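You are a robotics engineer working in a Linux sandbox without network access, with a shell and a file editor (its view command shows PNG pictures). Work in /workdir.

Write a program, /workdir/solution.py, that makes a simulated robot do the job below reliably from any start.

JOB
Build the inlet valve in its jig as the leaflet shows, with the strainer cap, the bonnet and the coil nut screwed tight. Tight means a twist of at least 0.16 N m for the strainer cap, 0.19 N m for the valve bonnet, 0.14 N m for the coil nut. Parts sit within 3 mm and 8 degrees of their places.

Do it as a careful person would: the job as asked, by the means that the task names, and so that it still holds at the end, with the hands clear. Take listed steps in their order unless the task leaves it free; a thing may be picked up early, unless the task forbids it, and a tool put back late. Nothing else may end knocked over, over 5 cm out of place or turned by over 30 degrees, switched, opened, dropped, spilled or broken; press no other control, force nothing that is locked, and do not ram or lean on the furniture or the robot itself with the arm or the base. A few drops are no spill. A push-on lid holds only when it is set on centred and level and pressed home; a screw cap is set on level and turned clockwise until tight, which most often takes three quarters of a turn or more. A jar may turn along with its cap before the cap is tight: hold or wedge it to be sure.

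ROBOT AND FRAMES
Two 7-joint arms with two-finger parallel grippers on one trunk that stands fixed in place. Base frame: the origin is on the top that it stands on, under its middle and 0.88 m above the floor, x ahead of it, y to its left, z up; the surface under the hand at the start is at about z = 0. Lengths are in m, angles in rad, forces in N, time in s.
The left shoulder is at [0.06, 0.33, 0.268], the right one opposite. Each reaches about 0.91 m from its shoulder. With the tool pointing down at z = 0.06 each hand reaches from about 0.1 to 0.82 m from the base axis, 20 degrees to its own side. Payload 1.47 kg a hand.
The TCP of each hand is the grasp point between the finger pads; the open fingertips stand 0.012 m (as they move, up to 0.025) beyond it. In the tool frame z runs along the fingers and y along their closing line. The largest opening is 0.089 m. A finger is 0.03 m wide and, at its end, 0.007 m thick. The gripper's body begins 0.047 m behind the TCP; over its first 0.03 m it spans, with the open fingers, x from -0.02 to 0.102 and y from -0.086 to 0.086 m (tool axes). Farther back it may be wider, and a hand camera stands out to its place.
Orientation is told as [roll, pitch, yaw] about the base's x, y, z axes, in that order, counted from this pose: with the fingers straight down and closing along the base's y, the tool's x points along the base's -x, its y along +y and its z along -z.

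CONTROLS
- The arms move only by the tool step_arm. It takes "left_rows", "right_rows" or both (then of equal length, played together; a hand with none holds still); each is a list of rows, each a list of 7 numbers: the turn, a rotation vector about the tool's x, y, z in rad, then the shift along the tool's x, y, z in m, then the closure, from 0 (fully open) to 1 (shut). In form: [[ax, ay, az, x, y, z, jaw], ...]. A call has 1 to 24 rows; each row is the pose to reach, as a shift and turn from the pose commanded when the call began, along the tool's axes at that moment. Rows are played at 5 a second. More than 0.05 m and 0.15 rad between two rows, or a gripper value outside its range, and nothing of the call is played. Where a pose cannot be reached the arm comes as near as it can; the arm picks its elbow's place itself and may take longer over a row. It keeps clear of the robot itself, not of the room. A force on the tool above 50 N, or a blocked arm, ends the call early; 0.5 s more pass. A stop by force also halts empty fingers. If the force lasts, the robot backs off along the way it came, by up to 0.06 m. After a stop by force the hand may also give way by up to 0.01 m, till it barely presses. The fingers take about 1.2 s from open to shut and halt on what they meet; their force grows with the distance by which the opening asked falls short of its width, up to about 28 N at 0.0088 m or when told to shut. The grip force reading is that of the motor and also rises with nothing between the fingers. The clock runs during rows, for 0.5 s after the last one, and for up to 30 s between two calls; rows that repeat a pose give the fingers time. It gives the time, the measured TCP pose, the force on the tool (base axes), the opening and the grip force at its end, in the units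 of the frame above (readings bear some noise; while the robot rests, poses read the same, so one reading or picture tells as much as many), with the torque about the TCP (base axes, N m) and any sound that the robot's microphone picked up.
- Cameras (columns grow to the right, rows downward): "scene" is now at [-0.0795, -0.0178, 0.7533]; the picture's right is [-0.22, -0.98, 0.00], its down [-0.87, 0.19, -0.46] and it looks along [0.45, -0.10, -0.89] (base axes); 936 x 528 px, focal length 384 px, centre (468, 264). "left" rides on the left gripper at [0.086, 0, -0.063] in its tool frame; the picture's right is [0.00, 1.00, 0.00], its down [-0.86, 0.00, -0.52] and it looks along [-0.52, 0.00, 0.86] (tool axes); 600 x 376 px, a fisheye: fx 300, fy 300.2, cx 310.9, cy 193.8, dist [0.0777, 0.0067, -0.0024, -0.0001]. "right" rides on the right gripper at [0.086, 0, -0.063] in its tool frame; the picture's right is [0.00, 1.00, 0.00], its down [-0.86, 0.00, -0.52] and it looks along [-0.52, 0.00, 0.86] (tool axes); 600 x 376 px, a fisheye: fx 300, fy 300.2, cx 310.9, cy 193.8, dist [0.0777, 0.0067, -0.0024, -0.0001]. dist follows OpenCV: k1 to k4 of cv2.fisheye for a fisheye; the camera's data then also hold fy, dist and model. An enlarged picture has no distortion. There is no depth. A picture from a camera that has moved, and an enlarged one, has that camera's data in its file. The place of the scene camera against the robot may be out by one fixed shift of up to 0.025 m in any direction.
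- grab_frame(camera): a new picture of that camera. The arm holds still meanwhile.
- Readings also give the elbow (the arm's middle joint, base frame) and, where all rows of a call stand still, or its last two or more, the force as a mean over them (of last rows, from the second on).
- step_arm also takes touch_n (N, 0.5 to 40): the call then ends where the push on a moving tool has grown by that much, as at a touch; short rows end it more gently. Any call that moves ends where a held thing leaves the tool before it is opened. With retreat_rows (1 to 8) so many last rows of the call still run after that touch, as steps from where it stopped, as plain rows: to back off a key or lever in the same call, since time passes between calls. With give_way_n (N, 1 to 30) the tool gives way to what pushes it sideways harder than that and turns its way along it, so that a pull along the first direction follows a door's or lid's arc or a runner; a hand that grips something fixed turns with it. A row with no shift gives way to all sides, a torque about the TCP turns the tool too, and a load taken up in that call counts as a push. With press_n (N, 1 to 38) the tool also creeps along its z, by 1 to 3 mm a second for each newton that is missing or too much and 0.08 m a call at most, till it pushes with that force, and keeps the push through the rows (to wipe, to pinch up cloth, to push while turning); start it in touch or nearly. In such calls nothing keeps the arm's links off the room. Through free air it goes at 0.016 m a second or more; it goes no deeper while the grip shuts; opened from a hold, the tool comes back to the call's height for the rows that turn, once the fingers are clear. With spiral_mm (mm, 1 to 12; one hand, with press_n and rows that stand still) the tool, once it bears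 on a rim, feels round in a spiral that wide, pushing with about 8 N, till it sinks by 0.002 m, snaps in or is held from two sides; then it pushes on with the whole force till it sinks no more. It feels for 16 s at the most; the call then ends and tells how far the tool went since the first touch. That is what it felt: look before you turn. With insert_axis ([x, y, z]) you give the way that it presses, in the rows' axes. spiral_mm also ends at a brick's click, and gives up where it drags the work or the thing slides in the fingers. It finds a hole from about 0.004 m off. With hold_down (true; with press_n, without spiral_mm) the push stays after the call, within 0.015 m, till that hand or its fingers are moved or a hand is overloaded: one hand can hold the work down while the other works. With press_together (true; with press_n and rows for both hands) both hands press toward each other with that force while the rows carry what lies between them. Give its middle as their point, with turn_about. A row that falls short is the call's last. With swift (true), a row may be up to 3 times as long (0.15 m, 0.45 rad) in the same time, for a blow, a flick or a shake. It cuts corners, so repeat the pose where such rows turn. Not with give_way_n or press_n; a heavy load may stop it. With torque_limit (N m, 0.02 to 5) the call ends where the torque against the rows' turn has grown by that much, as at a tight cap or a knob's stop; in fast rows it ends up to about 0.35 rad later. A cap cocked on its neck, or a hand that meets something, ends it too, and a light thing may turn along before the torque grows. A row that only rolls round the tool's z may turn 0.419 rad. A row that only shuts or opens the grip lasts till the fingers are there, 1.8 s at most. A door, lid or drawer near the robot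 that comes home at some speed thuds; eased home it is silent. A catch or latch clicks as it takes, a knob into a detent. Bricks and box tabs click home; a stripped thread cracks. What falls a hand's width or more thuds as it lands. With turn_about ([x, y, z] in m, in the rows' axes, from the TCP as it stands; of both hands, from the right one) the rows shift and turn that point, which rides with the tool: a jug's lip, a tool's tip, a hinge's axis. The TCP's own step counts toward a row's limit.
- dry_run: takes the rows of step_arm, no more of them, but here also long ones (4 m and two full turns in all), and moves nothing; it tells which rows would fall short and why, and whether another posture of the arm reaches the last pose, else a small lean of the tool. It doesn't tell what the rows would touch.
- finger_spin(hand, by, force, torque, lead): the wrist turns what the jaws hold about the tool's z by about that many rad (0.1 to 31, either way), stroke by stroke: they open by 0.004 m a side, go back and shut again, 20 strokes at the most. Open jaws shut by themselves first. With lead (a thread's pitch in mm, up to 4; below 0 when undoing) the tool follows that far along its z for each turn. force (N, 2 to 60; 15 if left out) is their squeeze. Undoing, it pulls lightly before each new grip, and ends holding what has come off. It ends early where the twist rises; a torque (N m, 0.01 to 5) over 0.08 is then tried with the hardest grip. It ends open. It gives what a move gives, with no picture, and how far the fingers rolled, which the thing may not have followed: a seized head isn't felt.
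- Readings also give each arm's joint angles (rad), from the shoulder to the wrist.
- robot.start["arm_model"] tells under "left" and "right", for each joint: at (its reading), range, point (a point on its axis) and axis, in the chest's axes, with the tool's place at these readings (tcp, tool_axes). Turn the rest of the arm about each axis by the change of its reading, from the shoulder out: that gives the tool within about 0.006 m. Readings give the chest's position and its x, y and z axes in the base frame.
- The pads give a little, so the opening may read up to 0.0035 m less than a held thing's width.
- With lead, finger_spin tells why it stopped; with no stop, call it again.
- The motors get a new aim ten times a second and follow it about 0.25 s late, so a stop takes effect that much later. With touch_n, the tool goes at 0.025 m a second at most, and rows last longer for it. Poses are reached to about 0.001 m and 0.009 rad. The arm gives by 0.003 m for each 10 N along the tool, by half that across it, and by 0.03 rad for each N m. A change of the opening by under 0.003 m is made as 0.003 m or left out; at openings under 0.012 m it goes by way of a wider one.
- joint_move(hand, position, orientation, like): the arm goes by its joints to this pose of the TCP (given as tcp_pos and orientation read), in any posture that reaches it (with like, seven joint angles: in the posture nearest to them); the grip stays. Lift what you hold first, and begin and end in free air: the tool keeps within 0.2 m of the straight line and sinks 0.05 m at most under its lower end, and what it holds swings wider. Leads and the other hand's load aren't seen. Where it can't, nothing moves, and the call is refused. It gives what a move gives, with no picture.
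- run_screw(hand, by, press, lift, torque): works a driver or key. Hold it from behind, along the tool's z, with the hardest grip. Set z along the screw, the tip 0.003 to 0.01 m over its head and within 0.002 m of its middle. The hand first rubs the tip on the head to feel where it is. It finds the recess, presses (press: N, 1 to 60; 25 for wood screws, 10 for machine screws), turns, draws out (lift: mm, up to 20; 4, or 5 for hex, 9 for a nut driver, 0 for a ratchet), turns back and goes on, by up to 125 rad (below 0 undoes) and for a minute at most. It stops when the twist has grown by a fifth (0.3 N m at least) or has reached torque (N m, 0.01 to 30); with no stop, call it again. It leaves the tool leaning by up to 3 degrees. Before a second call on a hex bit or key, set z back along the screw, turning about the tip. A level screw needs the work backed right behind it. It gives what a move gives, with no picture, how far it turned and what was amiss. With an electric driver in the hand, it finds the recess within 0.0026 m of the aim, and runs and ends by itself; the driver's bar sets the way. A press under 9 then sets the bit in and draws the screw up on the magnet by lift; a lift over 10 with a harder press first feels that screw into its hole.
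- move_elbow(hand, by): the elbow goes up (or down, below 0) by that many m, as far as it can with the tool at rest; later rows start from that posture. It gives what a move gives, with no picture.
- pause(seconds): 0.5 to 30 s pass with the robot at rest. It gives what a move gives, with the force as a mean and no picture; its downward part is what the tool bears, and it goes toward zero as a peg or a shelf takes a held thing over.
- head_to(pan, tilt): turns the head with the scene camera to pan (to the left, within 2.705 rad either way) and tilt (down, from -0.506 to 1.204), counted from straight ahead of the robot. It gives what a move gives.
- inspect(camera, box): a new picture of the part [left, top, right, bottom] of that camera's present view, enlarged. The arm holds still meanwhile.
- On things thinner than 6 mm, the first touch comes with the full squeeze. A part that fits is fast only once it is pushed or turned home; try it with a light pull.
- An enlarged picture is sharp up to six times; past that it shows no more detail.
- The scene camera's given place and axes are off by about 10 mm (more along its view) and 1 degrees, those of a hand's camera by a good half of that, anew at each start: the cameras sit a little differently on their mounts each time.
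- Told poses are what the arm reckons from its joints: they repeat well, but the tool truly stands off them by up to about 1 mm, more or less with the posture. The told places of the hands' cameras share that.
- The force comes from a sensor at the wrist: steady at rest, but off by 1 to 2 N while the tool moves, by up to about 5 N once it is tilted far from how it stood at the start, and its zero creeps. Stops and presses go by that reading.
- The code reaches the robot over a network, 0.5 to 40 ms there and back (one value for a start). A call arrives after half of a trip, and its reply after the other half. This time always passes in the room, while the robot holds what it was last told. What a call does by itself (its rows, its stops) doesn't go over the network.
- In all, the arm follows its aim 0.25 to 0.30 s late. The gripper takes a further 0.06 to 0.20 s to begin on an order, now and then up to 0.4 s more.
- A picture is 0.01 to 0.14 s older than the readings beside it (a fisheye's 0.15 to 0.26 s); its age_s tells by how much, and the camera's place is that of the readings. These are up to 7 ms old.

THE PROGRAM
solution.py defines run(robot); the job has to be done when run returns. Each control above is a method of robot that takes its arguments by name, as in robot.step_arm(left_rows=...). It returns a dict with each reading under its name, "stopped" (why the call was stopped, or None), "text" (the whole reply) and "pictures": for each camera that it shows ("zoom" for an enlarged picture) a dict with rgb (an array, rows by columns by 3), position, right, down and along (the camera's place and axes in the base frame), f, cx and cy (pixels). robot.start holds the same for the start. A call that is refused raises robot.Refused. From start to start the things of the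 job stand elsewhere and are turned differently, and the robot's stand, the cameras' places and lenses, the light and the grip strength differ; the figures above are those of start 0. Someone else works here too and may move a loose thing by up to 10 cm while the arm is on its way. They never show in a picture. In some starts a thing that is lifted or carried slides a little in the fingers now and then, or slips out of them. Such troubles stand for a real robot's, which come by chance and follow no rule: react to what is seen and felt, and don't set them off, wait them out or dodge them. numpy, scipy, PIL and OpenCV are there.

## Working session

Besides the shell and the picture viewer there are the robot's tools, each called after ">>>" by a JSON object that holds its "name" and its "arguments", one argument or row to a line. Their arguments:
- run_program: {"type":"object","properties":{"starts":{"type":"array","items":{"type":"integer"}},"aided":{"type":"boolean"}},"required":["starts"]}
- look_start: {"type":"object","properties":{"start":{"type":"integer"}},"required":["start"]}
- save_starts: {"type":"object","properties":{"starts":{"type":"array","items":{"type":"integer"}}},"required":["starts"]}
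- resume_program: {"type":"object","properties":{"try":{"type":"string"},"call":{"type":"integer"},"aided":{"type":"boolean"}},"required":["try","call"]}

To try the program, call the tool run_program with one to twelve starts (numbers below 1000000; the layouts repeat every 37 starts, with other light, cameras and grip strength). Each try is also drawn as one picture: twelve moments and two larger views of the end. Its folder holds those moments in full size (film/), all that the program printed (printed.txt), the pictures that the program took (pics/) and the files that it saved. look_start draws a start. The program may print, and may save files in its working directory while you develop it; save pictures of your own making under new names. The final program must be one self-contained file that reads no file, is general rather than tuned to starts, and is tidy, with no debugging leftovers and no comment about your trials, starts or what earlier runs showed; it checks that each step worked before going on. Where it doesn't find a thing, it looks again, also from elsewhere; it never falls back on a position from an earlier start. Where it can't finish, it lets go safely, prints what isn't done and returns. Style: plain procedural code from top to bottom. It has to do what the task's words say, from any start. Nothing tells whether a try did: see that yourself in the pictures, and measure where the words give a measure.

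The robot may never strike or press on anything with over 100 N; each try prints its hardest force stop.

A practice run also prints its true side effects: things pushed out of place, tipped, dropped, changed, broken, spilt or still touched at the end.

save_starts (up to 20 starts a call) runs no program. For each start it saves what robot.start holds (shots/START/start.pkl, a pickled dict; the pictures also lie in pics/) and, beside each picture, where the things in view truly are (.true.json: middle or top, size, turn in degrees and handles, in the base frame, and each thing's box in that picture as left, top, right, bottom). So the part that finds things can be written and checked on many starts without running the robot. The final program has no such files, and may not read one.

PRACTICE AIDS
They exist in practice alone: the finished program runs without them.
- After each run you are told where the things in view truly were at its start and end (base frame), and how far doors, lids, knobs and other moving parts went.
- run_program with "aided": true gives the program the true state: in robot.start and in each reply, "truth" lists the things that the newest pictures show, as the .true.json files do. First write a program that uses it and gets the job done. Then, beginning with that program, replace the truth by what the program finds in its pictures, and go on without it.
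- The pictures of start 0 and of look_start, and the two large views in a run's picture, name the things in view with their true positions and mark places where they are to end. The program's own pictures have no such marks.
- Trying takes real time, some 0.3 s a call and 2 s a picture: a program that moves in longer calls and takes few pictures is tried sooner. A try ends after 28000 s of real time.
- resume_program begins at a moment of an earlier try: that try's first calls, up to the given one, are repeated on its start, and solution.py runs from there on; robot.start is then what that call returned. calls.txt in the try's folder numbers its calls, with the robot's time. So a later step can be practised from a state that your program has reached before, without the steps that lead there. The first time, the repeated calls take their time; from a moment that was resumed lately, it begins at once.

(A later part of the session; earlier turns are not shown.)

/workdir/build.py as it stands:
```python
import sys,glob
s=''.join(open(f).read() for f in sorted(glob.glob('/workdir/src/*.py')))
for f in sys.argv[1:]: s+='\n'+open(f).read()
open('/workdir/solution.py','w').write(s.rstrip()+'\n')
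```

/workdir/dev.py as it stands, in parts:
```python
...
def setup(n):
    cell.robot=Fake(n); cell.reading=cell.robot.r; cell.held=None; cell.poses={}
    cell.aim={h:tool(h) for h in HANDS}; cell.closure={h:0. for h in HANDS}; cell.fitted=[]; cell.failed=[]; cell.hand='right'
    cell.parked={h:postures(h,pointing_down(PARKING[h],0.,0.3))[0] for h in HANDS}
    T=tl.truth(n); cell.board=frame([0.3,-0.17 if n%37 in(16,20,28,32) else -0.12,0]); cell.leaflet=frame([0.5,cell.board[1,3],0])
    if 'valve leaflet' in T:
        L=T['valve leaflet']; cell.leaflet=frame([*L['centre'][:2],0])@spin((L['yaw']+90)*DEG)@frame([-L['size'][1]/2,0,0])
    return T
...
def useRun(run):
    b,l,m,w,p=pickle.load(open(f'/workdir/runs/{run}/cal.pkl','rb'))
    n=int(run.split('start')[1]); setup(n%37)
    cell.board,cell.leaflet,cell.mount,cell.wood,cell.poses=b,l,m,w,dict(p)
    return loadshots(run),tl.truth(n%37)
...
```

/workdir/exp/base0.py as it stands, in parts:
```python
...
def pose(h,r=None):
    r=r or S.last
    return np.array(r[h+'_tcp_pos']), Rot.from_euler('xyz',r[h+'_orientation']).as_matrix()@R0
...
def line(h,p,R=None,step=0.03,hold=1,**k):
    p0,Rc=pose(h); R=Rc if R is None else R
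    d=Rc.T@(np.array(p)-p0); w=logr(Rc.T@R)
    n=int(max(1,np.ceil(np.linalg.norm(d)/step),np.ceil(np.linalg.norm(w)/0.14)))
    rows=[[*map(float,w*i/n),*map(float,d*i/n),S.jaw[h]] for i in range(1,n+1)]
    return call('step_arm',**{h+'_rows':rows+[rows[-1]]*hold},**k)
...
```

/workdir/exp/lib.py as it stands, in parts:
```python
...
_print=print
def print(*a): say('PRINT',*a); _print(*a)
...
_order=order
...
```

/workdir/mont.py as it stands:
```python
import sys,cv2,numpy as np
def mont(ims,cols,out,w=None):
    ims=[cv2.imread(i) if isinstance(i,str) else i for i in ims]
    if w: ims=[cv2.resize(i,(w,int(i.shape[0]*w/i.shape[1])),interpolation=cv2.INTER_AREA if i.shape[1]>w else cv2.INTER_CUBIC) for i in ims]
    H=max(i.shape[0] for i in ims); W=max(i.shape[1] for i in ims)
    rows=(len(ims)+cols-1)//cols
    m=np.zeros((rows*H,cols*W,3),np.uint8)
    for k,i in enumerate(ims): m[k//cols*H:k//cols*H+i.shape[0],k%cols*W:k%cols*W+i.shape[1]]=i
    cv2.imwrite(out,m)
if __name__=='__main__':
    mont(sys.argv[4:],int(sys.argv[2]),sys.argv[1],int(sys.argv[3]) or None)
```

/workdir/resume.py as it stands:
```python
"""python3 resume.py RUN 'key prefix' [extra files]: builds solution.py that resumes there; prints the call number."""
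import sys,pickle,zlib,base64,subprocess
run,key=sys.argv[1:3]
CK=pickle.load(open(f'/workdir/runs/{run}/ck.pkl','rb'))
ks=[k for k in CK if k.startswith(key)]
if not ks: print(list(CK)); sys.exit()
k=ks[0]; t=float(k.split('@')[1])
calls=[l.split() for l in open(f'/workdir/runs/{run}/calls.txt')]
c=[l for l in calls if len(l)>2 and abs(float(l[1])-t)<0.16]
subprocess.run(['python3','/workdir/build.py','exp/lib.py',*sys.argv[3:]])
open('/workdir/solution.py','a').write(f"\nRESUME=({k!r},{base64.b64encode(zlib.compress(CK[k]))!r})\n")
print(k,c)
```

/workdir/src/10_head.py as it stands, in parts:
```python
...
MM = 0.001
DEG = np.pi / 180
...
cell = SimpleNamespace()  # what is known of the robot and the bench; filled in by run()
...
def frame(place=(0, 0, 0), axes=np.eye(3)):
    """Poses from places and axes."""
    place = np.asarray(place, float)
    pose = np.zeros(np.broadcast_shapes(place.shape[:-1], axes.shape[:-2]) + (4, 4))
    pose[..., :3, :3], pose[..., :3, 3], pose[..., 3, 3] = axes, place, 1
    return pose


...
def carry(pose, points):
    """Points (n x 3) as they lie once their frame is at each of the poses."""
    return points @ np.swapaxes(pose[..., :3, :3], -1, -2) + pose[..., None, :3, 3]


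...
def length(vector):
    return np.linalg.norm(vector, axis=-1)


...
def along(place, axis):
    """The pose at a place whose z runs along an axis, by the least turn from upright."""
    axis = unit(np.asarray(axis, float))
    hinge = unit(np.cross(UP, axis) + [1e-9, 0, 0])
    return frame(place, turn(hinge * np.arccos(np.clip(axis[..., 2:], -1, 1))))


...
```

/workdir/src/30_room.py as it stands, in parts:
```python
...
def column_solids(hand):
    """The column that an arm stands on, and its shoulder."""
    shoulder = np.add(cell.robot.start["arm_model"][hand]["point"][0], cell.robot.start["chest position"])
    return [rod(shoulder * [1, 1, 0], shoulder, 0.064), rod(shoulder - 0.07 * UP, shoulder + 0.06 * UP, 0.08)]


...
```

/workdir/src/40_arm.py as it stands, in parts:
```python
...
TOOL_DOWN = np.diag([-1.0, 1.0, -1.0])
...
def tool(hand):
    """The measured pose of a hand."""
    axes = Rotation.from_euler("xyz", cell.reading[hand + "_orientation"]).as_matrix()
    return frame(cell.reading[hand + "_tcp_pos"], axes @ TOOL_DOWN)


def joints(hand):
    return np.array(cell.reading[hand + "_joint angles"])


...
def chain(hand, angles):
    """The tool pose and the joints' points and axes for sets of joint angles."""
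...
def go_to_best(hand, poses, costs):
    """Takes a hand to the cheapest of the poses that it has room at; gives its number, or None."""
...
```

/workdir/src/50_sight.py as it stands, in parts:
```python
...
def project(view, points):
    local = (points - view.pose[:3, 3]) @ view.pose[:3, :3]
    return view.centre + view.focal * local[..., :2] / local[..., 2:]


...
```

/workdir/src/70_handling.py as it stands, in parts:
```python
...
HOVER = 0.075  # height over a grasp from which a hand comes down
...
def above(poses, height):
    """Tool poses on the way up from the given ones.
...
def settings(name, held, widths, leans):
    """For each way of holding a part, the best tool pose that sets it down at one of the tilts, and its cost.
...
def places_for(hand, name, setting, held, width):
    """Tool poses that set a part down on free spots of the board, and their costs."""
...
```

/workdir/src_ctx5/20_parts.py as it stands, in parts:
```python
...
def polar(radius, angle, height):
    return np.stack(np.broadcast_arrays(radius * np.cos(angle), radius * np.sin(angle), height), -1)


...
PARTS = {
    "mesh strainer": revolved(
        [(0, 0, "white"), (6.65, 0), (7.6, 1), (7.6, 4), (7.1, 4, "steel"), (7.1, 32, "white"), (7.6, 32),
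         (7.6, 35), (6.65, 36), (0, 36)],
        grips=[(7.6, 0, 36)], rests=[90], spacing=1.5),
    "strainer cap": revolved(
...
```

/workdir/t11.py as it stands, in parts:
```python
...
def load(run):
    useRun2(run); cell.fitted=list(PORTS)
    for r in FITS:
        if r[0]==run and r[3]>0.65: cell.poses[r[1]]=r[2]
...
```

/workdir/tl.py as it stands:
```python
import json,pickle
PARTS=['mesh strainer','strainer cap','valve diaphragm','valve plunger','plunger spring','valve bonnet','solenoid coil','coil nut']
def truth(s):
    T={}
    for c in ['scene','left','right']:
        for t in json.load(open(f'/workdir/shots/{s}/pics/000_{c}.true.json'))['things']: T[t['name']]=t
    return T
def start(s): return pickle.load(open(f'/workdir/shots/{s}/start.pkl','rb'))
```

```bash
cd /workdir && cat show.py; cat t14.py; python3 - <<'E'
import pickle
from types import SimpleNamespace
S=pickle.load(open('runs/032_start1133/shots.pkl','rb'))
for i,s in enumerate(S):
    if 400<s.t<560: print(i,s.tag,round(s.t,1),s.hand)
E
```

```text
"""python3 show.py RUN [cols width idx...]"""
import sys,pickle,cv2
from mont import mont
S=pickle.load(open('runs/'+sys.argv[1]+'/shots.pkl','rb'))
if len(sys.argv)==2: print([(i,s.tag,s.t) for i,s in enumerate(S)]); sys.exit()
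ims=[]
for i in map(int,sys.argv[4:]):
    im=cv2.imdecode(S[i].rgb,1)[...,::-1].copy(); cv2.putText(im,f'{i} {S[i].tag}',(5,30),0,0.9,(255,0,255),2); ims.append(im)
mont(ims,int(sys.argv[2]),'pics/a.png',int(sys.argv[3]))
from dev import *
ims=[]
for run in sys.argv[2:]:
    S,T=useRun(run)
    for i,s in enumerate(S):
        if s.held and length((s.tool@s.held.pose)[:3,3]-s.target)<0.002:
            h=s.held; s.tool=squashing(h.hand,min((s.width+0.5*MM)/h.width,1))
            if sys.argv[1]!='slid' and sys.argv[1] not in h.name: continue
            a,b,sa,sb=fit_held(s,h)
            if sys.argv[1]=='slid' and sb<sa+0.08: continue
            im=overlay(s,[(PARTS[h.name],a)]); im=overlay(s,[(PARTS[h.name],b)],(0,255,0),im)[100:500,100:500].copy()
            cv2.putText(im,f'{run[-4:]} {i} {sa:.2f} {sb:.2f}',(5,25),0,0.8,(0,255,255),2); ims.append(im)
mont(ims[:8],4,'pics/a.png',350)
63 p:mesh strainer 400.7 left
64 s:mesh strainer 416.1 left
65 m:mesh strainer 436.9 left
66 m:mesh strainer 440.7 left
67 m:mesh strainer 444.6 left
68 p:mesh strainer 449.1 left
69 i:mesh strainer 462.4 left
70 i:mesh strainer 463.6 left
71 i:mesh strainer 486.1 left
72 s:mesh strainer 488.9 left
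73 m:mesh strainer 504.3 left
74 m:mesh strainer 508.0 left
75 m:mesh strainer 515.4 left
76 p:mesh strainer 520.1 left
77 i:mesh strainer 531.4 left
78 i:mesh strainer 532.6 left
79 c:mesh strainer 549.2 left
80 c:mesh strainer 552.8 left
81 c:mesh strainer 556.4 left
```

```bash
cd /workdir && cat dev.py | head -80; grep -n "1094\.\|1093\.\|109[5-9]\." runs/032_start1133/calls.txt | head; grep -c REFUSED runs/03*/log.txt runs/028*/log.txt; grep -h -B3 -A3 REFUSED runs/032_start1138/log.txt | cut -c1-170 | head -12;  grep -h -B3 REFUSED runs/032_start1133/log.txt | cut -c1-170 | head -4
```

```text
import glob,pickle,sys,json,time
from types import SimpleNamespace as NS
for f in sorted(glob.glob('/workdir/src/*.py')): exec(compile(open(f).read(),f,'exec'),globals())
from mont import mont
np.set_printoptions(suppress=True,linewidth=170,precision=4)
def loadshots(run):
    out=[]
    for s in pickle.load(open(f'/workdir/runs/{run}/shots.pkl','rb')):
        if isinstance(s,dict):
            s=NS(hand=s['hand'],tool=s['tcp'],rgb=s['rgb'],focal=s['f'],centre=np.array([s['cx'],s['cy']]),range=length((s['tcp']@CAMERA)[:3,3]-s['target']),tag=s['tag'],target=s['target'])
        if s.rgb.ndim<3: s.rgb=cv2.imdecode(s.rgb,1)
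        s.screens=[]; out.append(s)
    return out
def overlay(shot,items,col=(255,0,255),im=None):
    v=NS(pose=shot.tool@cell.mount[shot.hand],focal=shot.focal,centre=shot.centre,screens=[])
    im=shot.rgb[...,::-1].copy() if im is None else im
    for part,pose in items:
        P,W,seen=outline(part,pose,v)
        for u in project(v,P)[seen]: cv2.circle(im,tuple(np.round(u*8).astype(int)),9,col,-1,cv2.LINE_AA,3)
    return im
cell.mount={h:CAMERA for h in HANDS}; cell.wood={h:np.zeros(3) for h in HANDS}
import tl
class Fake:
    Refused=RuntimeError
    def __init__(s,n):
        s.start=tl.start(n); s.r={k:v for k,v in s.start.items() if k!='pictures'}; s.log=[]
    def setq(s,h,q):
        T=chain(h,np.array(q))[0]; s.r=dict(s.r); s.r[h+'_joint angles']=list(q); s.r[h+'_tcp_pos']=T[:3,3]
        s.r[h+'_orientation']=Rotation.from_matrix(T[:3,:3]@TOOL_DOWN).as_euler('xyz'); s.r['stopped']=None; return s.r
    def joint_move(s,hand,position,like,orientation): s.log.append((hand,np.round(like,2))); return s.setq(hand,like)
    def pause(s,seconds): return s.r
def setup(n):
    cell.robot=Fake(n); cell.reading=cell.robot.r; cell.held=None; cell.poses={}
    cell.aim={h:tool(h) for h in HANDS}; cell.closure={h:0. for h in HANDS}; cell.fitted=[]; cell.failed=[]; cell.hand='right'
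    cell.parked={h:postures(h,pointing_down(PARKING[h],0.,0.3))[0] for h in HANDS}
    T=tl.truth(n); cell.board=frame([0.3,-0.17 if n%37 in(16,20,28,32) else -0.12,0]); cell.leaflet=frame([0.5,cell.board[1,3],0])
    if 'valve leaflet' in T:
        L=T['valve leaflet']; cell.leaflet=frame([*L['centre'][:2],0])@spin((L['yaw']+90)*DEG)@frame([-L['size'][1]/2,0,0])
    return T
def put(h,p,yaw,pitch=0):
    q,ok=postures(h,pointing_down(p,yaw,pitch)); assert ok; cell.reading=cell.robot.setq(h,q); cell.aim[h]=tool(h)
NAMES=list(PARTS)[:8]
def useRun(run):
    b,l,m,w,p=pickle.load(open(f'/workdir/runs/{run}/cal.pkl','rb'))
    n=int(run.split('start')[1]); setup(n%37)
    cell.board,cell.leaflet,cell.mount,cell.wood,cell.poses=b,l,m,w,dict(p)
    return loadshots(run),tl.truth(n%37)
def useRun2(run):
    S,T=useRun(run); T=pickle.load(open(f'/workdir/runs/{run}/truth.pkl','rb'))
    tiles=[s for s in S if s.tag=='tile']; b=raised(cell.board,BOARD_TOP)
    for px in (2*MM,1*MM): b=refine(BOARD,b[None],[study(s,px) for s in tiles],leeway([0.02,0.02,FIXED],[FIXED,FIXED,0.1]))[0]
    cell.board=raised(b,-b[2,3]); return S,T
def crop(s,part,pose,n=220,c=None):
    v=study(s,1e-5); c=pose[:3,3] if c is None else c; u=project(v,c); h=int(1.25*size(part)/v.pixel)+4
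    im=cv2.resize(cv2.getRectSubPix(s.rgb[...,::-1].copy(),(2*h,2*h),tuple(map(float,u))),(n,n),interpolation=cv2.INTER_AREA if 2*h>n else cv2.INTER_CUBIC)
    Q,W,seen=outline(part,pose,v)
    for q in ((project(v,Q)[seen]-u)/h+1)*n/2-0.5: cv2.circle(im,tuple(np.round(q*8).astype(int)),6,(255,0,255),-1,cv2.LINE_AA,3)
    return im
R14=[f'014_start{r}' for r in (77,81,82,84,88,90,91,97,98,99,105,109)]
def size(p): return p.size
608:608 1093.7 s step_arm
609:609 1094.8 s joint_move
610:610 1094.9 s inspect
611:611 1098.9 s joint_move
runs/031_start1116/log.txt:0
runs/031_start1117/log.txt:0
runs/031_start1124/log.txt:0
runs/031_start1126/log.txt:0
runs/031_start1130/log.txt:0
runs/031_start1133/log.txt:0
runs/031_start1141/log.txt:0
runs/031_start1145/log.txt:0
runs/032_start1117/log.txt:0
runs/032_start1127/log.txt:1
runs/032_start1133/log.txt:5
runs/032_start1134/log.txt:1
runs/032_start1135/log.txt:2
runs/032_start1138/log.txt:4
runs/032_start1139/log.txt:0
runs/032_start1145/log.txt:1
runs/028_start1110/log.txt:0
runs/028_start1111/log.txt:0
runs/028_start1113/log.txt:0
runs/028_start1114/log.txt:0
runs/028_start1116/log.txt:0
runs/028_start1118/log.txt:0
runs/028_start1119/log.txt:0
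runs/028_start1121/log.txt:0
[ 590.8]   sight valve plunger True moved [ 0.1611 -0.2385 -0.    ] truth [ 461. -276.    6.] tilt 90
[ 600.6]   picked w 12.7 grip 27.6 held [11.3503  0.     22.7721] F [-0.2, -0.2, -0.3]
[ 600.6] set_down (404.5,-289.8,18.5) tilt 90.0 az -135
[ 602.7]     REFUSED joint_move it found no way there; nothing moved
[ 602.7]     REFUSED joint_move it found no way there; nothing moved
[ 602.7]     REFUSED joint_move it found no way there; nothing moved
[ 602.7]     REFUSED joint_move it found no way there; nothing moved
[ 602.7] PRINT valve plunger: there is no room to set the valve plunger down
[ 602.7]   in hand dx -0.0 dz 0.0 swing -0.0 score 0.98 0.99 
[ 602.7] set_down (408.5,-307.7,96.1) tilt 95.8 az 48
[1084.5]   sight valve bonnet True moved [-0.6228  0.3969  0.    ] truth [400.  24.  29.] tilt 113
[1093.7]   picked w 49.2 grip 27.8 held [12.555   0.     11.5147] F [-0.3, -0.1, -1.4]
[1093.7] set_down (405.3,39.5,50.0) tilt 6.4 az 112
[1094.8]     REFUSED joint_move it found no way there; nothing moved
```

```bash
cd /workdir && cat >> dev.py <<'E'
def useCk(run,key):
    CK=pickle.load(open(f'/workdir/runs/{run}/ck.pkl','rb'))
    k=[k for k in CK if k.startswith(key)][0]
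    st,start=pickle.loads(CK[k]); setup(int(run.split('start')[1])%37)
    vars(cell).update(st); cell.robot.start={**cell.robot.start,**{a:b for a,b in start.items() if a!='pictures'}}; cell.robot.r=dict(cell.reading)
    return k
E
cat > t27.py <<'E'
from dev import *
for run,key,leans,near in (('032_start1138','recover valve plunger',PARTS['valve plunger'].rests[:1],along([.4045,-.2898,.0185],polar(1,-135*DEG,0))),('032_start1133','recover valve bonnet',[0],along([.4053,.0395,.05],polar(.11,112*DEG,1)))):
    print(useCk(run,key)); h=cell.held.hand
    print(joints(h).round(2),tool(h)[:3,3],np.array(cell.robot.start['arm_model'][h]['range']).T)
    held=cell.held
    setting,cost=settings(held.name,held.pose[None],np.array([held.width]),leans)
    places,costs=places_for(h,held.name,setting[0],held.pose,held.width)
    rests=places@held.pose
    costs = costs + length((rests - near)[:, :3].swapaxes(1, 2)) @ [0.3, 0, 5, 10]
    go_to_best(h,above(places,HOVER),costs)
    for _,q in cell.robot.log: print(q,chain(h,q)[0][:3,3].round(3),chain(h,q)[0][:3,2].round(2))
E
python3 t27.py; grep -B2 -A2 REFUSED runs/032_start11{27,34,35,45}/log.txt | cut -c1-190
```

```text
recover valve plunger@602.7
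[ 1.06  1.09  0.07  0.69 -0.16  1.32 -1.16] [ 0.4136 -0.2993  0.1196] [[-3.0543 -2.0246 -3.0543 -0.0524 -3.0543 -1.6581 -3.0543]
 [ 3.0543  2.0595  3.0543  3.1591  3.0543  3.1067  3.0543]]
[1.   0.98 0.03 0.89 0.16 1.23 1.75] [ 0.402 -0.293  0.121] [-0.12 -0.13 -0.98]
recover valve bonnet@1094.8
[0.55 0.35 0.   1.97 0.86 1.22 0.8 ] [0.3858 0.052  0.1434] [[-3.0543 -2.0246 -3.0543 -0.0524 -3.0543 -1.6581 -3.0543]
 [ 3.0543  2.0595  3.0543  3.1591  3.0543  3.1067  3.0543]]
[ 0.33  0.41 -0.06  2.14  1.26  1.31 -2.54] [ 0.429 -0.013  0.119] [-0.34  0.85 -0.4 ]
runs/032_start1127/log.txt-[ 303.1]   picked w 32.0 grip 27.9 held [-6.1603  0.     25.1908] F [-0.1, 0.8, -0.7]
runs/032_start1127/log.txt-[ 303.1] set_down (371.0,39.7,24.0) tilt 0.0 az -55
runs/032_start1127/log.txt:[ 307.6]     REFUSED joint_move it found no way there; nothing moved
runs/032_start1127/log.txt-[ 316.9]   in hand dx -0.1 dz 0.8 swing 3.1 score 1.15 1.16 
runs/032_start1127/log.txt-[ 325.1]     step_arm {'touch_n': 3} -> stopped in row 10 (right hand): TOUCH  xyz [377.7  23.9  42.5] F [-0.3, -0.2, 0.2] T [0.0, -0.01, -0.03] w 32.0
--
runs/032_start1134/log.txt-[ 202.0] measure strainer cap (180.1,134.6,18.2) tilt 29.1 az 90 truth [180. 134.  18.] tilt 29
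runs/032_start1134/log.txt-[ 219.8] measure mesh strainer (424.8,-80.7,30.0) tilt 0.0 az -90 truth [424. -81.  30.] tilt 0
runs/032_start1134/log.txt:[ 241.9]     REFUSED joint_move it found no way there; nothing moved
runs/032_start1134/log.txt-[ 247.9] measure valve plunger (187.6,-328.0,33.0) tilt 0.0 az -90 truth [ 187. -328.   33.] tilt 0
runs/032_start1134/log.txt-[ 263.7] measure plunger spring (333.6,-94.8,20.0) tilt 0.0 az -90 truth [333. -95.  20.] tilt 0
--
runs/032_start1135/log.txt-[ 105.1] measure coil nut (347.2,-185.2,19.0) tilt 0.0 az -90 truth [ 347. -185.   19.] tilt 0
runs/032_start1135/log.txt-[ 120.2] measure valve diaphragm (349.2,96.8,22.0) tilt 0.0 az -90 truth [349.  97.  22.] tilt 0
runs/032_start1135/log.txt:[ 143.4]     REFUSED joint_move it found no way there; nothing moved
runs/032_start1135/log.txt-[ 151.6] measure valve bonnet (188.3,-335.9,29.1) tilt 113.0 az 4 truth [ 188. -335.   29.] tilt 113
runs/032_start1135/log.txt-[ 171.5] measure solenoid coil (353.0,-303.2,30.1) tilt 0.2 az 86 truth [ 351. -299.   30.] tilt 0
--
runs/032_start1135/log.txt-[ 686.5]   seated? d [ 0.3  0.3 -0.4] tilt 0.6 yaw 0.0 score 0.89 truth [ 265. -148.   82.] tilt 0 156.0
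runs/032_start1135/log.txt-[ 686.5] ===== valve bonnet
runs/032_start1135/log.txt:[ 706.1]     REFUSED joint_move it found no way there; nothing moved
runs/032_start1135/log.txt-[ 713.6] measure valve bonnet (188.6,-338.1,29.1) tilt 113.0 az 8 truth [ 189. -338.   29.] tilt 113
runs/032_start1135/log.txt-[ 713.6] pick right valve bonnet pitch -35 w 50.0 cost 2.23 [-0.7 -0.6  0.7  2.8  0.2  1.4 -0.4]
--
runs/032_start1145/log.txt-[ 722.7]   picked w 11.6 grip 28.7 held [ 1.3909  0.     25.8688] F [0.5, 0.2, -1.0]
runs/032_start1145/log.txt-[ 722.7] set_down (369.9,-200.4,17.9) tilt 90.0 az 90
runs/032_start1145/log.txt:[ 724.1]     REFUSED joint_move it found no way there; nothing moved
runs/032_start1145/log.txt-[ 730.1]   in hand dx -0.0 dz -3.2 swing 22.0 score 0.61 0.72 
runs/032_start1145/log.txt-[ 738.1]     step_arm {'touch_n': 3} -> stopped in row 10 (left hand): TOUCH  xyz [ 335.1 -207.6   42.6] F [-0.8, -0.8, -0.3] T [0.15, -0.14, -0.06] w 11.6
```

```bash
cd /workdir && cat > exp/ref.py <<'E'
def jm(hand,q,tag):
    q=np.array(q,float); aim=chain(hand,q)[0]; q0=joints(hand); t0=cell.reading['t']
    try:
        r=_order("joint_move", hand=hand, position=aim[:3, 3].tolist(), like=q.tolist(),orientation=Rotation.from_matrix(aim[:3, :3] @ TOOL_DOWN).as_euler("xyz").tolist())
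        _print(tag,'ok',q0.round(2),'->',joints(hand).round(2),r['stopped'],round(cell.reading['t']-t0,1)); return True
    except cell.robot.Refused as e: _print(tag,'REFUSED',q0.round(2),'->',q.round(2),e); return False
def resumed(key):
    h='left'; a=joints(h); b=np.array([1.,0.98,0.03,0.89,0.16,1.23,1.75])
    if jm(h,b,'whole'): jm(h,a,'back')
    for s in (0.9,0.75,0.5,0.25):
        if jm(h,a+s*(b-a),f'share {s}'):
            if jm(h,b,'rest'): jm(h,a+s*(b-a),'back')
            jm(h,a,'back')
    c=b.copy(); c[6]=a[6]
    if jm(h,c,'no roll'): jm(h,b,'roll only'); jm(h,a,'back')
E
python3 resume.py 032_start1138 'recover valve plunger' exp/ref.py
```

```text
recover valve plunger@602.7 [['333', '602.7', 's', 'joint_move'], ['334', '602.8', 's', 'inspect']]
```

>>> {"name": "resume_program", "arguments": {
  "try": "032_start1138",
  "call": 333
}}

```text
start 1138: the program ran to its end; ended at 621 s after 13 calls; force stops 0; side effects: iv plunger is still touched; picture: runs/033_start1138/film.png
truly, at the start (base frame, m): mesh strainer middle [0.206, -0.103, 0.03], turned -16.0 degrees; valve diaphragm middle [0.452, 0.012, 0.016], turned -73.0 degrees; valve plunger middle [0.461, -0.276, 0.006], turned -90.0 degrees; plunger spring middle [0.343, -0.15, 0.02], turned 159.0 degrees; solenoid coil middle [0.167, -0.255, 0.03], turned 58.0 degrees; strainer cap middle [0.382, -0.014, 0.024], turned 51.0 degrees; valve bonnet middle [0.295, 0.008, 0.029], turned -135.0 degrees; coil nut middle [0.15, -0.111, 0.012], turned -70.0 degrees; power switch middle [0.314, -0.495, 0.246], turned to 0.0 degrees (shut 0.0, open 70.0); humidity dial middle [0.315, -0.535, 0.348], turned to 0.0 degrees (shut 0.0, open 270.0); blower switch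 middle [0.314, -0.575, 0.246], turned to 0.0 degrees (shut 0.0, open 70.0); water valve lever middle [0.206, -0.525, 0.065], turned to 0.0 degrees (shut 0.0, open 90.0); valve leaflet middle [0.605, -0.118, 0.133], turned -96.0 degrees; inlet valve body middle [0.265, -0.169, 0.03], turned -90.0 degrees; valve kit board middle [0.3, -0.17, 0.015], turned -90.0 degrees; water panel carton middle [0.323, 0.288, 0.082], turned -90.0 degrees
truly, at the end (base frame, m): mesh strainer middle [0.264, -0.13, 0.04], turned -38.0 degrees; valve diaphragm middle [0.265, -0.198, 0.046], turned -78.0 degrees; valve plunger middle [0.407, -0.288, 0.097], turned 135.0 degrees; plunger spring middle [0.343, -0.15, 0.02], turned 159.0 degrees; solenoid coil middle [0.197, -0.299, 0.03], turned 58.0 degrees; strainer cap middle [0.265, -0.131, 0.052], turned 51.0 degrees; valve bonnet middle [0.294, 0.01, 0.029], turned -153.0 degrees; coil nut middle [0.15, -0.111, 0.012], turned -71.0 degrees; valve kit board middle [0.3, -0.17, 0.015], turned -90.0 degrees; inlet valve body middle [0.265, -0.17, 0.03], turned -90.0 degrees; power switch middle [0.314, -0.495, 0.246], turned to 0.0 degrees (shut 0.0, open 70.0); valve leaflet middle [0.605, -0.118, 0.133], turned -96.0 degrees; water valve lever middle [0.206, -0.525, 0.065], turned to 0.0 degrees (shut 0.0, open 90.0); blower switch middle [0.314, -0.575, 0.246], turned to 0.0 degrees (shut 0.0, open 70.0); humidity dial middle [0.315, -0.535, 0.348], turned to 0.0 degrees (shut 0.0, open 270.0)
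truly, parts that move: power switch turns from 0 (shut) to 70 (open) degrees: 0 at the start, 0 to 0 on the way, 0 at the end; humidity dial turns from 0 (shut) to 270 (open) degrees: 0 at the start, 0 to 0 on the way, 0 at the end; blower switch turns from 0 (shut) to 70 (open) degrees: 0 at the start, 0 to 0 on the way, 0 at the end; water valve lever turns from 0 (shut) to 90 (open) degrees: 0 at the start, 0 to 0 on the way, 0 at the end
whole REFUSED [ 1.06  1.09  0.07  0.69 -0.16  1.32 -1.16] -> [1.   0.98 0.03 0.89 0.16 1.23 1.75] it found no way there; nothing moved
share 0.9 REFUSED [ 1.06  1.09  0.07  0.69 -0.16  1.32 -1.16] -> [1.01 0.99 0.03 0.87 0.13 1.24 1.46] it found no way there; nothing moved
share 0.75 REFUSED [ 1.06  1.09  0.07  0.69 -0.16  1.32 -1.16] -> [1.02 1.01 0.04 0.84 0.08 1.25 1.02] it found no way there; nothing moved
share 0.5 ok [ 1.06  1.09  0.07  0.69 -0.16  1.32 -1.16] -> [1.03 1.03 0.05 0.79 0.   1.27 0.29] None 2.7
rest ok [1.03 1.03 0.05 0.79 0.   1.27 0.29] -> [1.01 0.97 0.01 0.9  0.18 1.22 1.74] None 2.4
back ok [1.01 0.97 0.01 0.9  0.18 1.22 1.74] -> [ 1.02  1.03  0.07  0.8  -0.02  1.27  0.31] None 2.4
back ok [ 1.02  1.03  0.07  0.8  -0.02  1.27  0.31] -> [ 1.05  1.09  0.1   0.69 -0.2   1.32 -1.15] None 2.7
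share 0.25 ok [ 1.05  1.09  0.1   0.69 -0.2   1.32 -1.15] -> [ 1.06  1.07  0.04  0.72 -0.06  1.31 -0.44] None 1.6
rest REFUSED [ 1.06  1.07  0.04  0.72 -0.06  1.31 -0.44] -> [1.   0.98 0.03 0.89 0.16 1.23 1.75] it found no way there; nothing moved
back ok [ 1.06  1.07  0.04  0.72 -0.06  1.31 -0.44] -> [ 1.04  1.09  0.12  0.69 -0.21  1.32 -1.14] None 1.5
no roll ok [ 1.04  1.09  0.12  0.69 -0.21  1.32 -1.14] -> [ 0.99  0.98  0.06  0.9   0.14  1.22 -1.16] None 1.1
roll only ok [ 0.99  0.98  0.06  0.9   0.14  1.22 -1.16] -> [1.   0.98 0.03 0.9  0.16 1.22 1.75] None 4.1
back REFUSED [1.   0.98 0.03 0.9  0.16 1.22 1.75] -> [ 1.06  1.09  0.07  0.69 -0.16  1.32 -1.16] it found no way there; nothing moved
real 22 cpu 1 MB 106
```

```bash
cd /workdir && awk '{t=substr($0,2,6)+0} t>=985 && t<=1090' runs/032_start1127/log.txt | sed 's/  */ /g' | cut -c1-170; grep -h -A2 "pick .* solenoid coil" runs/0{28,31,32}*/log.txt | grep -v "sight\|^--" | sed 's/  */ /g' | cut -c1-110 | paste - - | cut -c1-200
```

```text
[ 991.1] measure solenoid coil (385.6,-309.1,30.1) tilt 0.2 az 88 truth [ 385. -305. 30.] tilt 0
[ 991.1] pick left solenoid coil pitch 15 w 42.0 cost 0.36 [ 1.1 0.8 -0. 1.3 -0.1 0.8 0.4]
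[1001.5] sight solenoid coil True moved [-0.3524 0.255 0. ] truth [ 385. -305. 30.] tilt 0
[1010.7] picked w 41.9 grip 27.1 held [-1.2908 0. 13.4543] F [0.0, 1.1, -1.0]
[1010.7] set_down (371.0,-240.3,30.0) tilt 0.1 az -90
[1016.6] in hand dx -0.2 dz 0.1 swing 0.1 score 1.12 1.12 
[1024.6] step_arm {'touch_n': 3} -> stopped in row 10 (left hand): TOUCH xyz [ 373.3 -240.6 43.4] F [-0.3, 0.4, 0.7] T [-0.12, -0.12, 0.04] w 41.9
[1024.6] lowered, above goal by -0.0
[1024.6] release pitch 15 (371.1,-240.6,30.1) tilt 0.3 az -74
[1040.7] measure solenoid coil (370.9,-240.6,30.1) tilt 0.2 az 91 truth [ 375. -242. 30.] tilt 0
[1040.7] pick left solenoid coil pitch 0 w 42.0 cost 0.02 [ 1.1 0.7 -0. 1.3 0. 1.1 0.9]
[1046.1] sight solenoid coil True moved [-0.1873 -0.0011 0. ] truth [ 375. -242. 30.] tilt 0
[1055.3] picked w 41.3 grip 28.0 held [-0.2523 0. 21.5387] F [-0.3, 1.1, -0.8]
[1057.9] sight valve bonnet True moved [ 0.5584 -0.0969 -0. ] truth [ 265. -148. 76.] tilt 0
[1059.2] in hand dx -0.3 dz 0.2 swing 0.3 score 0.99 0.99 
[1070.8] step_arm {'touch_n': 3} -> stopped in row 9 (left hand): TOUCH xyz [ 265.5 -147.8 101.9] F [-0.5, 1.1, 1.0] T [-0.16, -0.03, 0.01] w 41.3
[1070.8] lowered, above goal by -0.1
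[1070.8] release pitch -0 (265.2,-147.9,80.4) tilt 0.1 az 129
[1083.3] seated? d [-0. -0. -0.1] tilt 0.2 yaw -0.4 score 1.02 truth [ 270. -148. 80.] tilt 0 -90.0
[1083.3] ===== coil nut
[1083.3] pick left coil nut pitch -15 w 28.0 cost 0.96 [1.2 0.9 0. 1.1 0.2 1. 2.3]
[ 959.8] pick right solenoid coil pitch 0 w 42.0 cost 0.02	[ 976.7] picked w 41.8 grip 27.6 held [-0.4549 0. 21.8381] F [0.8, 0.2, -2.4]
[ 877.7] pick left solenoid coil pitch -15 w 42.0 cost 0.50	[ 908.0] picked w 42.0 grip 27.4 held [ 6.9817 0. 11.8976] F [0.5, 0.8, -1.3]
[ 934.0] pick left solenoid coil pitch 0 w 42.0 cost 0.00	[ 948.4] picked w 42.0 grip 27.4 held [-0.3166 0. 21.6379] F [0.3, 0.3, -1.3]
[1044.2] pick left solenoid coil pitch 0 w 42.0 cost 0.07	[1061.8] picked w 41.6 grip 27.8 held [-0.1666 0. 21.9008] F [1.4, -0.8, -1.9]
[1097.4] pick left solenoid coil pitch 0 w 42.0 cost 0.02	[1114.7] picked w 40.8 grip 27.3 held [ 0.1302 0. 22.5387] F [0.1, -0.1, -1.0]
[ 870.1] pick right solenoid coil pitch 10 w 42.0 cost 0.31	[ 892.4] picked w 40.9 grip 27.4 held [ 4.2255 0. 11.7662] F [0.0, 0.8, -2.0]
[ 956.8] pick right solenoid coil pitch -5 w 42.0 cost 0.35	[1001.6] picked w 41.6 grip 27.2 held [-17.0224 0. 9.4145] F [0.0, 0.0, -1.7]
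[1032.5] pick right solenoid coil pitch -25 w 42.0 cost 1.36	[1050.3] picked w 40.9 grip 28.0 held [-22.8668 0. 27.241 ] F [0.2, 0.9, -2.0]
[1086.5] pick right solenoid coil pitch 0 w 42.0 cost 0.03	[1103.0] picked w 41.2 grip 27.2 held [-0.5917 0. 21.8385] F [0.1, 0.3, -1.4]
[ 842.0] pick right solenoid coil pitch 0 w 42.0 cost 0.02	[ 858.5] picked w 41.6 grip 27.5 held [-0.2204 0. 21.9989] F [-0.1, -0.1, -1.2]
[ 897.6] pick right solenoid coil pitch 0 w 42.0 cost 0.03	[ 911.9] picked w 41.6 grip 26.9 held [ 0.0573 0. 22.3381] F [0.4, -0.5, -1.1]
[ 955.5] pick right solenoid coil pitch -15 w 42.0 cost 0.51 [ 1. -0.7 0. 2.9 -0. 1.2 -0.2]	[ 976.0] picked w 42.2 grip 27.0 held [ 2.2867 0. 13.8178] F [0.7, -1.4, -1.7]
[1004.7] pick right solenoid coil pitch 0 w 42.0 cost 0.01 [ 0.3 -0.3 -0. 2.7 -0. 0.8 0.5]	[1019.5] picked w 41.4 grip 27.6 held [ 0.0802 0. 21.8005] F [0.8, -0.7, -2.3]
[ 830.2] pick left solenoid coil pitch 0 w 42.0 cost 0.89 [ 1.4 0.4 0. 1.8 -0. 0.9 2.7]	[ 850.3] picked w 42.1 grip 25.0 held [-0.3582 0. 22.1006] F [0.4, 0.3, -0.3]
[ 956.9] pick left solenoid coil pitch 20 w 42.0 cost 0.88 [ 1. 1. 0.5 1. -0.4 0.9 -0.3]	[1011.5] picked w 40.7 grip 27.3 held [17.7162 0. 23.0999] F [0.5, -0.2, -1.4]
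[1043.2] pick right solenoid coil pitch -20 w 42.0 cost 1.39 [ 0. -0. -0. 2.3 0.1 1.1 0.3]	[1064.2] picked w 40.3 grip 28.0 held [-22.2572 0. 26.0202] F [-0.5, 0.0, -0.9]
[1098.7] pick right solenoid coil pitch 0 w 42.0 cost 0.02 [ 0.1 -0.4 0. 2.7 -0. 0.8 0.1]	[1112.8] picked w 41.8 grip 27.0 held [-0.1394 0. 22.0381] F [-0.6, -0.1, -0.4]
[1312.3] pick left solenoid coil pitch 0 w 42.0 cost 0.03 [0.9 0.3 0. 1.9 0. 0.9 1.5]	[1328.9] picked w 42.0 grip 27.3 held [ 0.2231 0. 21.8016] F [0.0, 0.5, -1.4]
[1076.3] pick right solenoid coil pitch -15 w 42.0 cost 0.39 [ 0.1 -0.2 0. 2.6 -0.3 0.8 -1.1]	[1095.9] picked w 42.0 grip 26.8 held [-0.2466 0. 13.5767] F [-0.4, 0.1, -1.1]
[1123.6] pick right solenoid coil pitch 0 w 42.0 cost 0.02 [ 0.3 -0.2 -0. 2.6 -0. 0.8 -1.5]	[1139.5] picked w 41.5 grip 27.3 held [-0.5623 0. 22.1374] F [-0.3, 0.1, -0.8]
[ 860.3] pick left solenoid coil pitch 0 w 42.0 cost 0.02 [ 1. 0.6 -0. 1.4 -0. 1.1 0.2]	[ 874.9] picked w 42.0 grip 26.8 held [ 0.0482 0. 22.1385] F [0.1, 0.0, -1.6]
[ 889.1] pick left solenoid coil pitch 15 w 42.0 cost 0.36 [ 1.1 0.7 0. 1.4 0. 0.8 -0.1]	[ 908.6] step_arm {} -> stopped in row 7 (left hand): the held thing left the tool; the commanded pose is now 
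[ 924.5] pick left solenoid coil pitch -15 w 42.0 cost 0.36 [1. 0.8 0. 1.3 0.2 0.8 2.5]	[ 941.1] step_arm {} -> stopped in row 7 (left hand): the held thing left the tool; the commanded pose is now 
[ 991.1] pick left solenoid coil pitch 15 w 42.0 cost 0.36 [ 1.1 0.8 -0. 1.3 -0.1 0.8 0.4]	[1010.7] picked w 41.9 grip 27.1 held [-1.2908 0. 13.4543] F [0.0, 1.1, -1.0]
[1040.7] pick left solenoid coil pitch 0 w 42.0 cost 0.02 [ 1.1 0.7 -0. 1.3 0. 1.1 0.9]	[1055.3] picked w 41.3 grip 28.0 held [-0.2523 0. 21.5387] F [-0.3, 1.1, -0.8]
[1299.1] pick right solenoid coil pitch 0 w 42.0 cost 0.03 [ 1. 0. 0. 2.3 0. 0.8 -1.8]	[1316.5] picked w 42.0 grip 27.4 held [ 0.0051 0. 21.8377] F [-0.5, 0.0, -0.8]
[1046.8] pick left solenoid coil pitch 0 w 42.0 cost 0.25 [ 1.3 0.2 -0. 2.1 0. 0.8 1.9]	[1061.7] picked w 41.2 grip 27.0 held [ 0.0704 0. 21.7374] F [0.3, 0.1, -1.8]
[ 934.3] pick left solenoid coil pitch 0 w 42.0 cost 0.28 [ 1.1 1. -0. 0.9 0. 1.3 0.5]	[ 957.1] picked w 42.0 grip 27.4 held [ 0.4753 0. 21.8363] F [-0.1, 0.1, -1.0]
[ 992.8] pick left solenoid coil pitch -15 w 42.0 cost 0.47 [1.3 0.9 0. 0.9 0.2 1.4 0.8]	[1011.4] picked w 41.2 grip 28.1 held [-0.8194 0. 13.9078] F [0.6, -0.5, -1.4]
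[1041.0] pick left solenoid coil pitch 0 w 42.0 cost 0.00 [1.1 0.9 0. 0.9 0. 1.3 1.1]	[1055.1] picked w 41.2 grip 27.0 held [-0.0856 0. 21.6392] F [0.4, -0.7, -1.8]
[1014.9] pick right solenoid coil pitch 15 w 42.0 cost 0.38 [ 0.2 -0.1 0. 2.5 -0.3 0.8 2. ]	[1034.9] picked w 40.3 grip 27.9 held [-0.6692 0. 13.8373] F [0.4, -0.5, -1.8]
[1052.2] pick right solenoid coil pitch 0 w 42.0 cost 0.00 [ 0.2 -0.2 -0. 2.6 0. 0.8 -0.5]	[1068.6] picked w 41.5 grip 27.2 held [-0.1332 0. 21.839 ] F [0.1, -0.3, -1.7]
[ 647.6] pick left solenoid coil pitch 0 w 42.0 cost 0.40 [ 1.2 0.8 -0. 1.2 0. 1.1 -1.2]	[ 667.4] picked w 40.8 grip 27.7 held [-0.7012 0. 10.2383] F [-0.4, -0.5, -2.3]
[1148.7] pick right solenoid coil pitch 0 w 42.0 cost 0.03 [ 0.8 0.1 0. 2.3 -0. 0.8 -2.7]	[1164.7] picked w 41.6 grip 26.8 held [-0.7273 0. 22.2396] F [-0.2, -0.3, -0.6]
```

```bash
cd /workdir && grep -l crack runs/0*/log.txt; python3 show.py 032_start1117 4 350 2 3 4 5 6 7 8 9
```

```text
(no output)
```

View /workdir/pics/a.png

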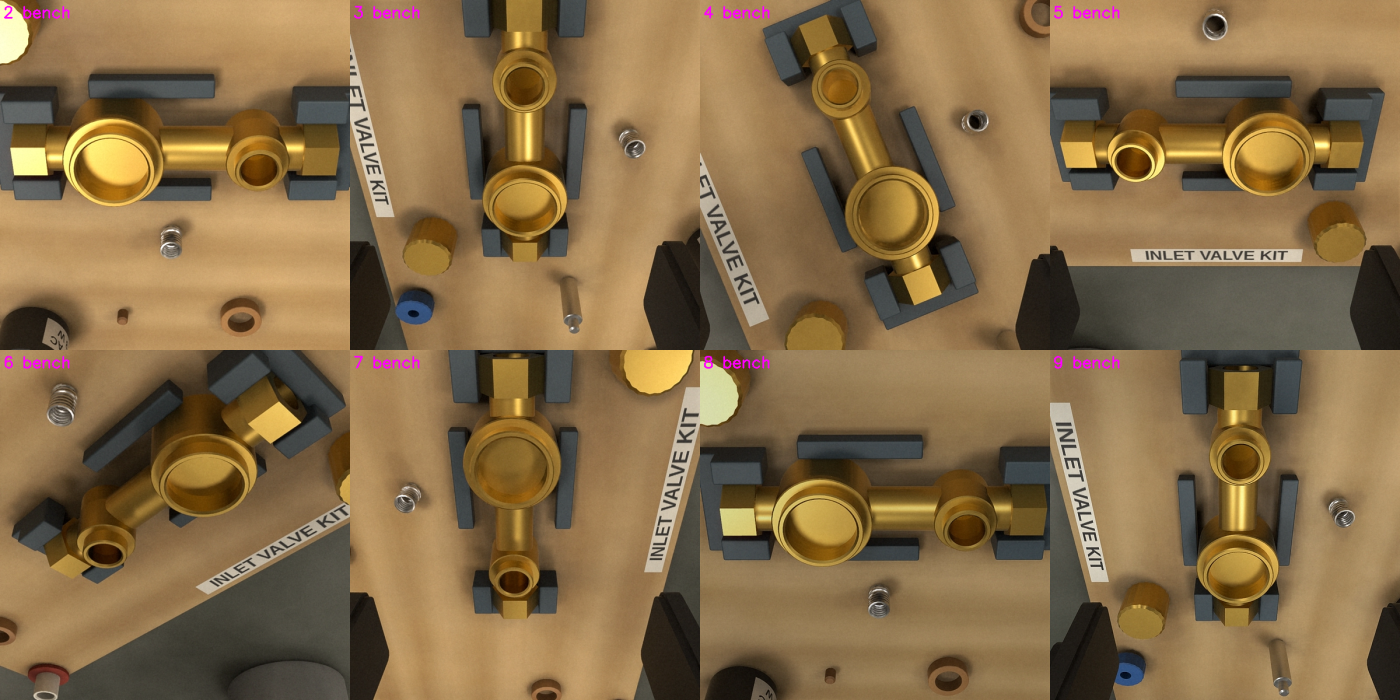

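```bash
cd /workdir && cat > t28.py <<'E'
from dev import *
S,T=useRun('032_start1117')
ims=[]
z=float(sys.argv[1])*MM
for i in map(int,sys.argv[2:]):
    s=S[i]; v=NS(pose=s.tool@cell.mount[s.hand],focal=s.focal,centre=s.centre)
    k=6
    ys=np.arange(-100,105,1/k); xs=np.arange(-75,5,1/k)
    Y,X=np.meshgrid(ys,xs); P=carry(frame([0.3,-0.12,0]),np.stack([X*MM,Y*MM,X*0+z],-1).reshape(-1,3)).reshape(*X.shape,3)
    im=cv2.remap(s.rgb[...,::-1],np.float32(project(v,P)),None,cv2.INTER_LINEAR)
    im=np.uint8(255*(im/255.)**0.6).copy()
    for y in range(-100,105,10): cv2.line(im,((y+100)*k,0),((y+100)*k,len(im)),(255,255,0),1); cv2.putText(im,str(y),((y+100)*k+2,12),0,0.45,(0,0,255),1)
    for x in range(-70,5,10): cv2.line(im,(0,(x+75)*k),(im.shape[1],(x+75)*k),(255,255,0),1); cv2.putText(im,str(x),(2,(x+75)*k-2),0,0.45,(0,0,255),1)
    ims.append(im)
cv2.imwrite('pics/a.png',np.vstack(ims))
print(cell.board[:3,3])
E
python3 t28.py 30 2 5
```

```text
[ 0.2998 -0.1205  0.    ]
```

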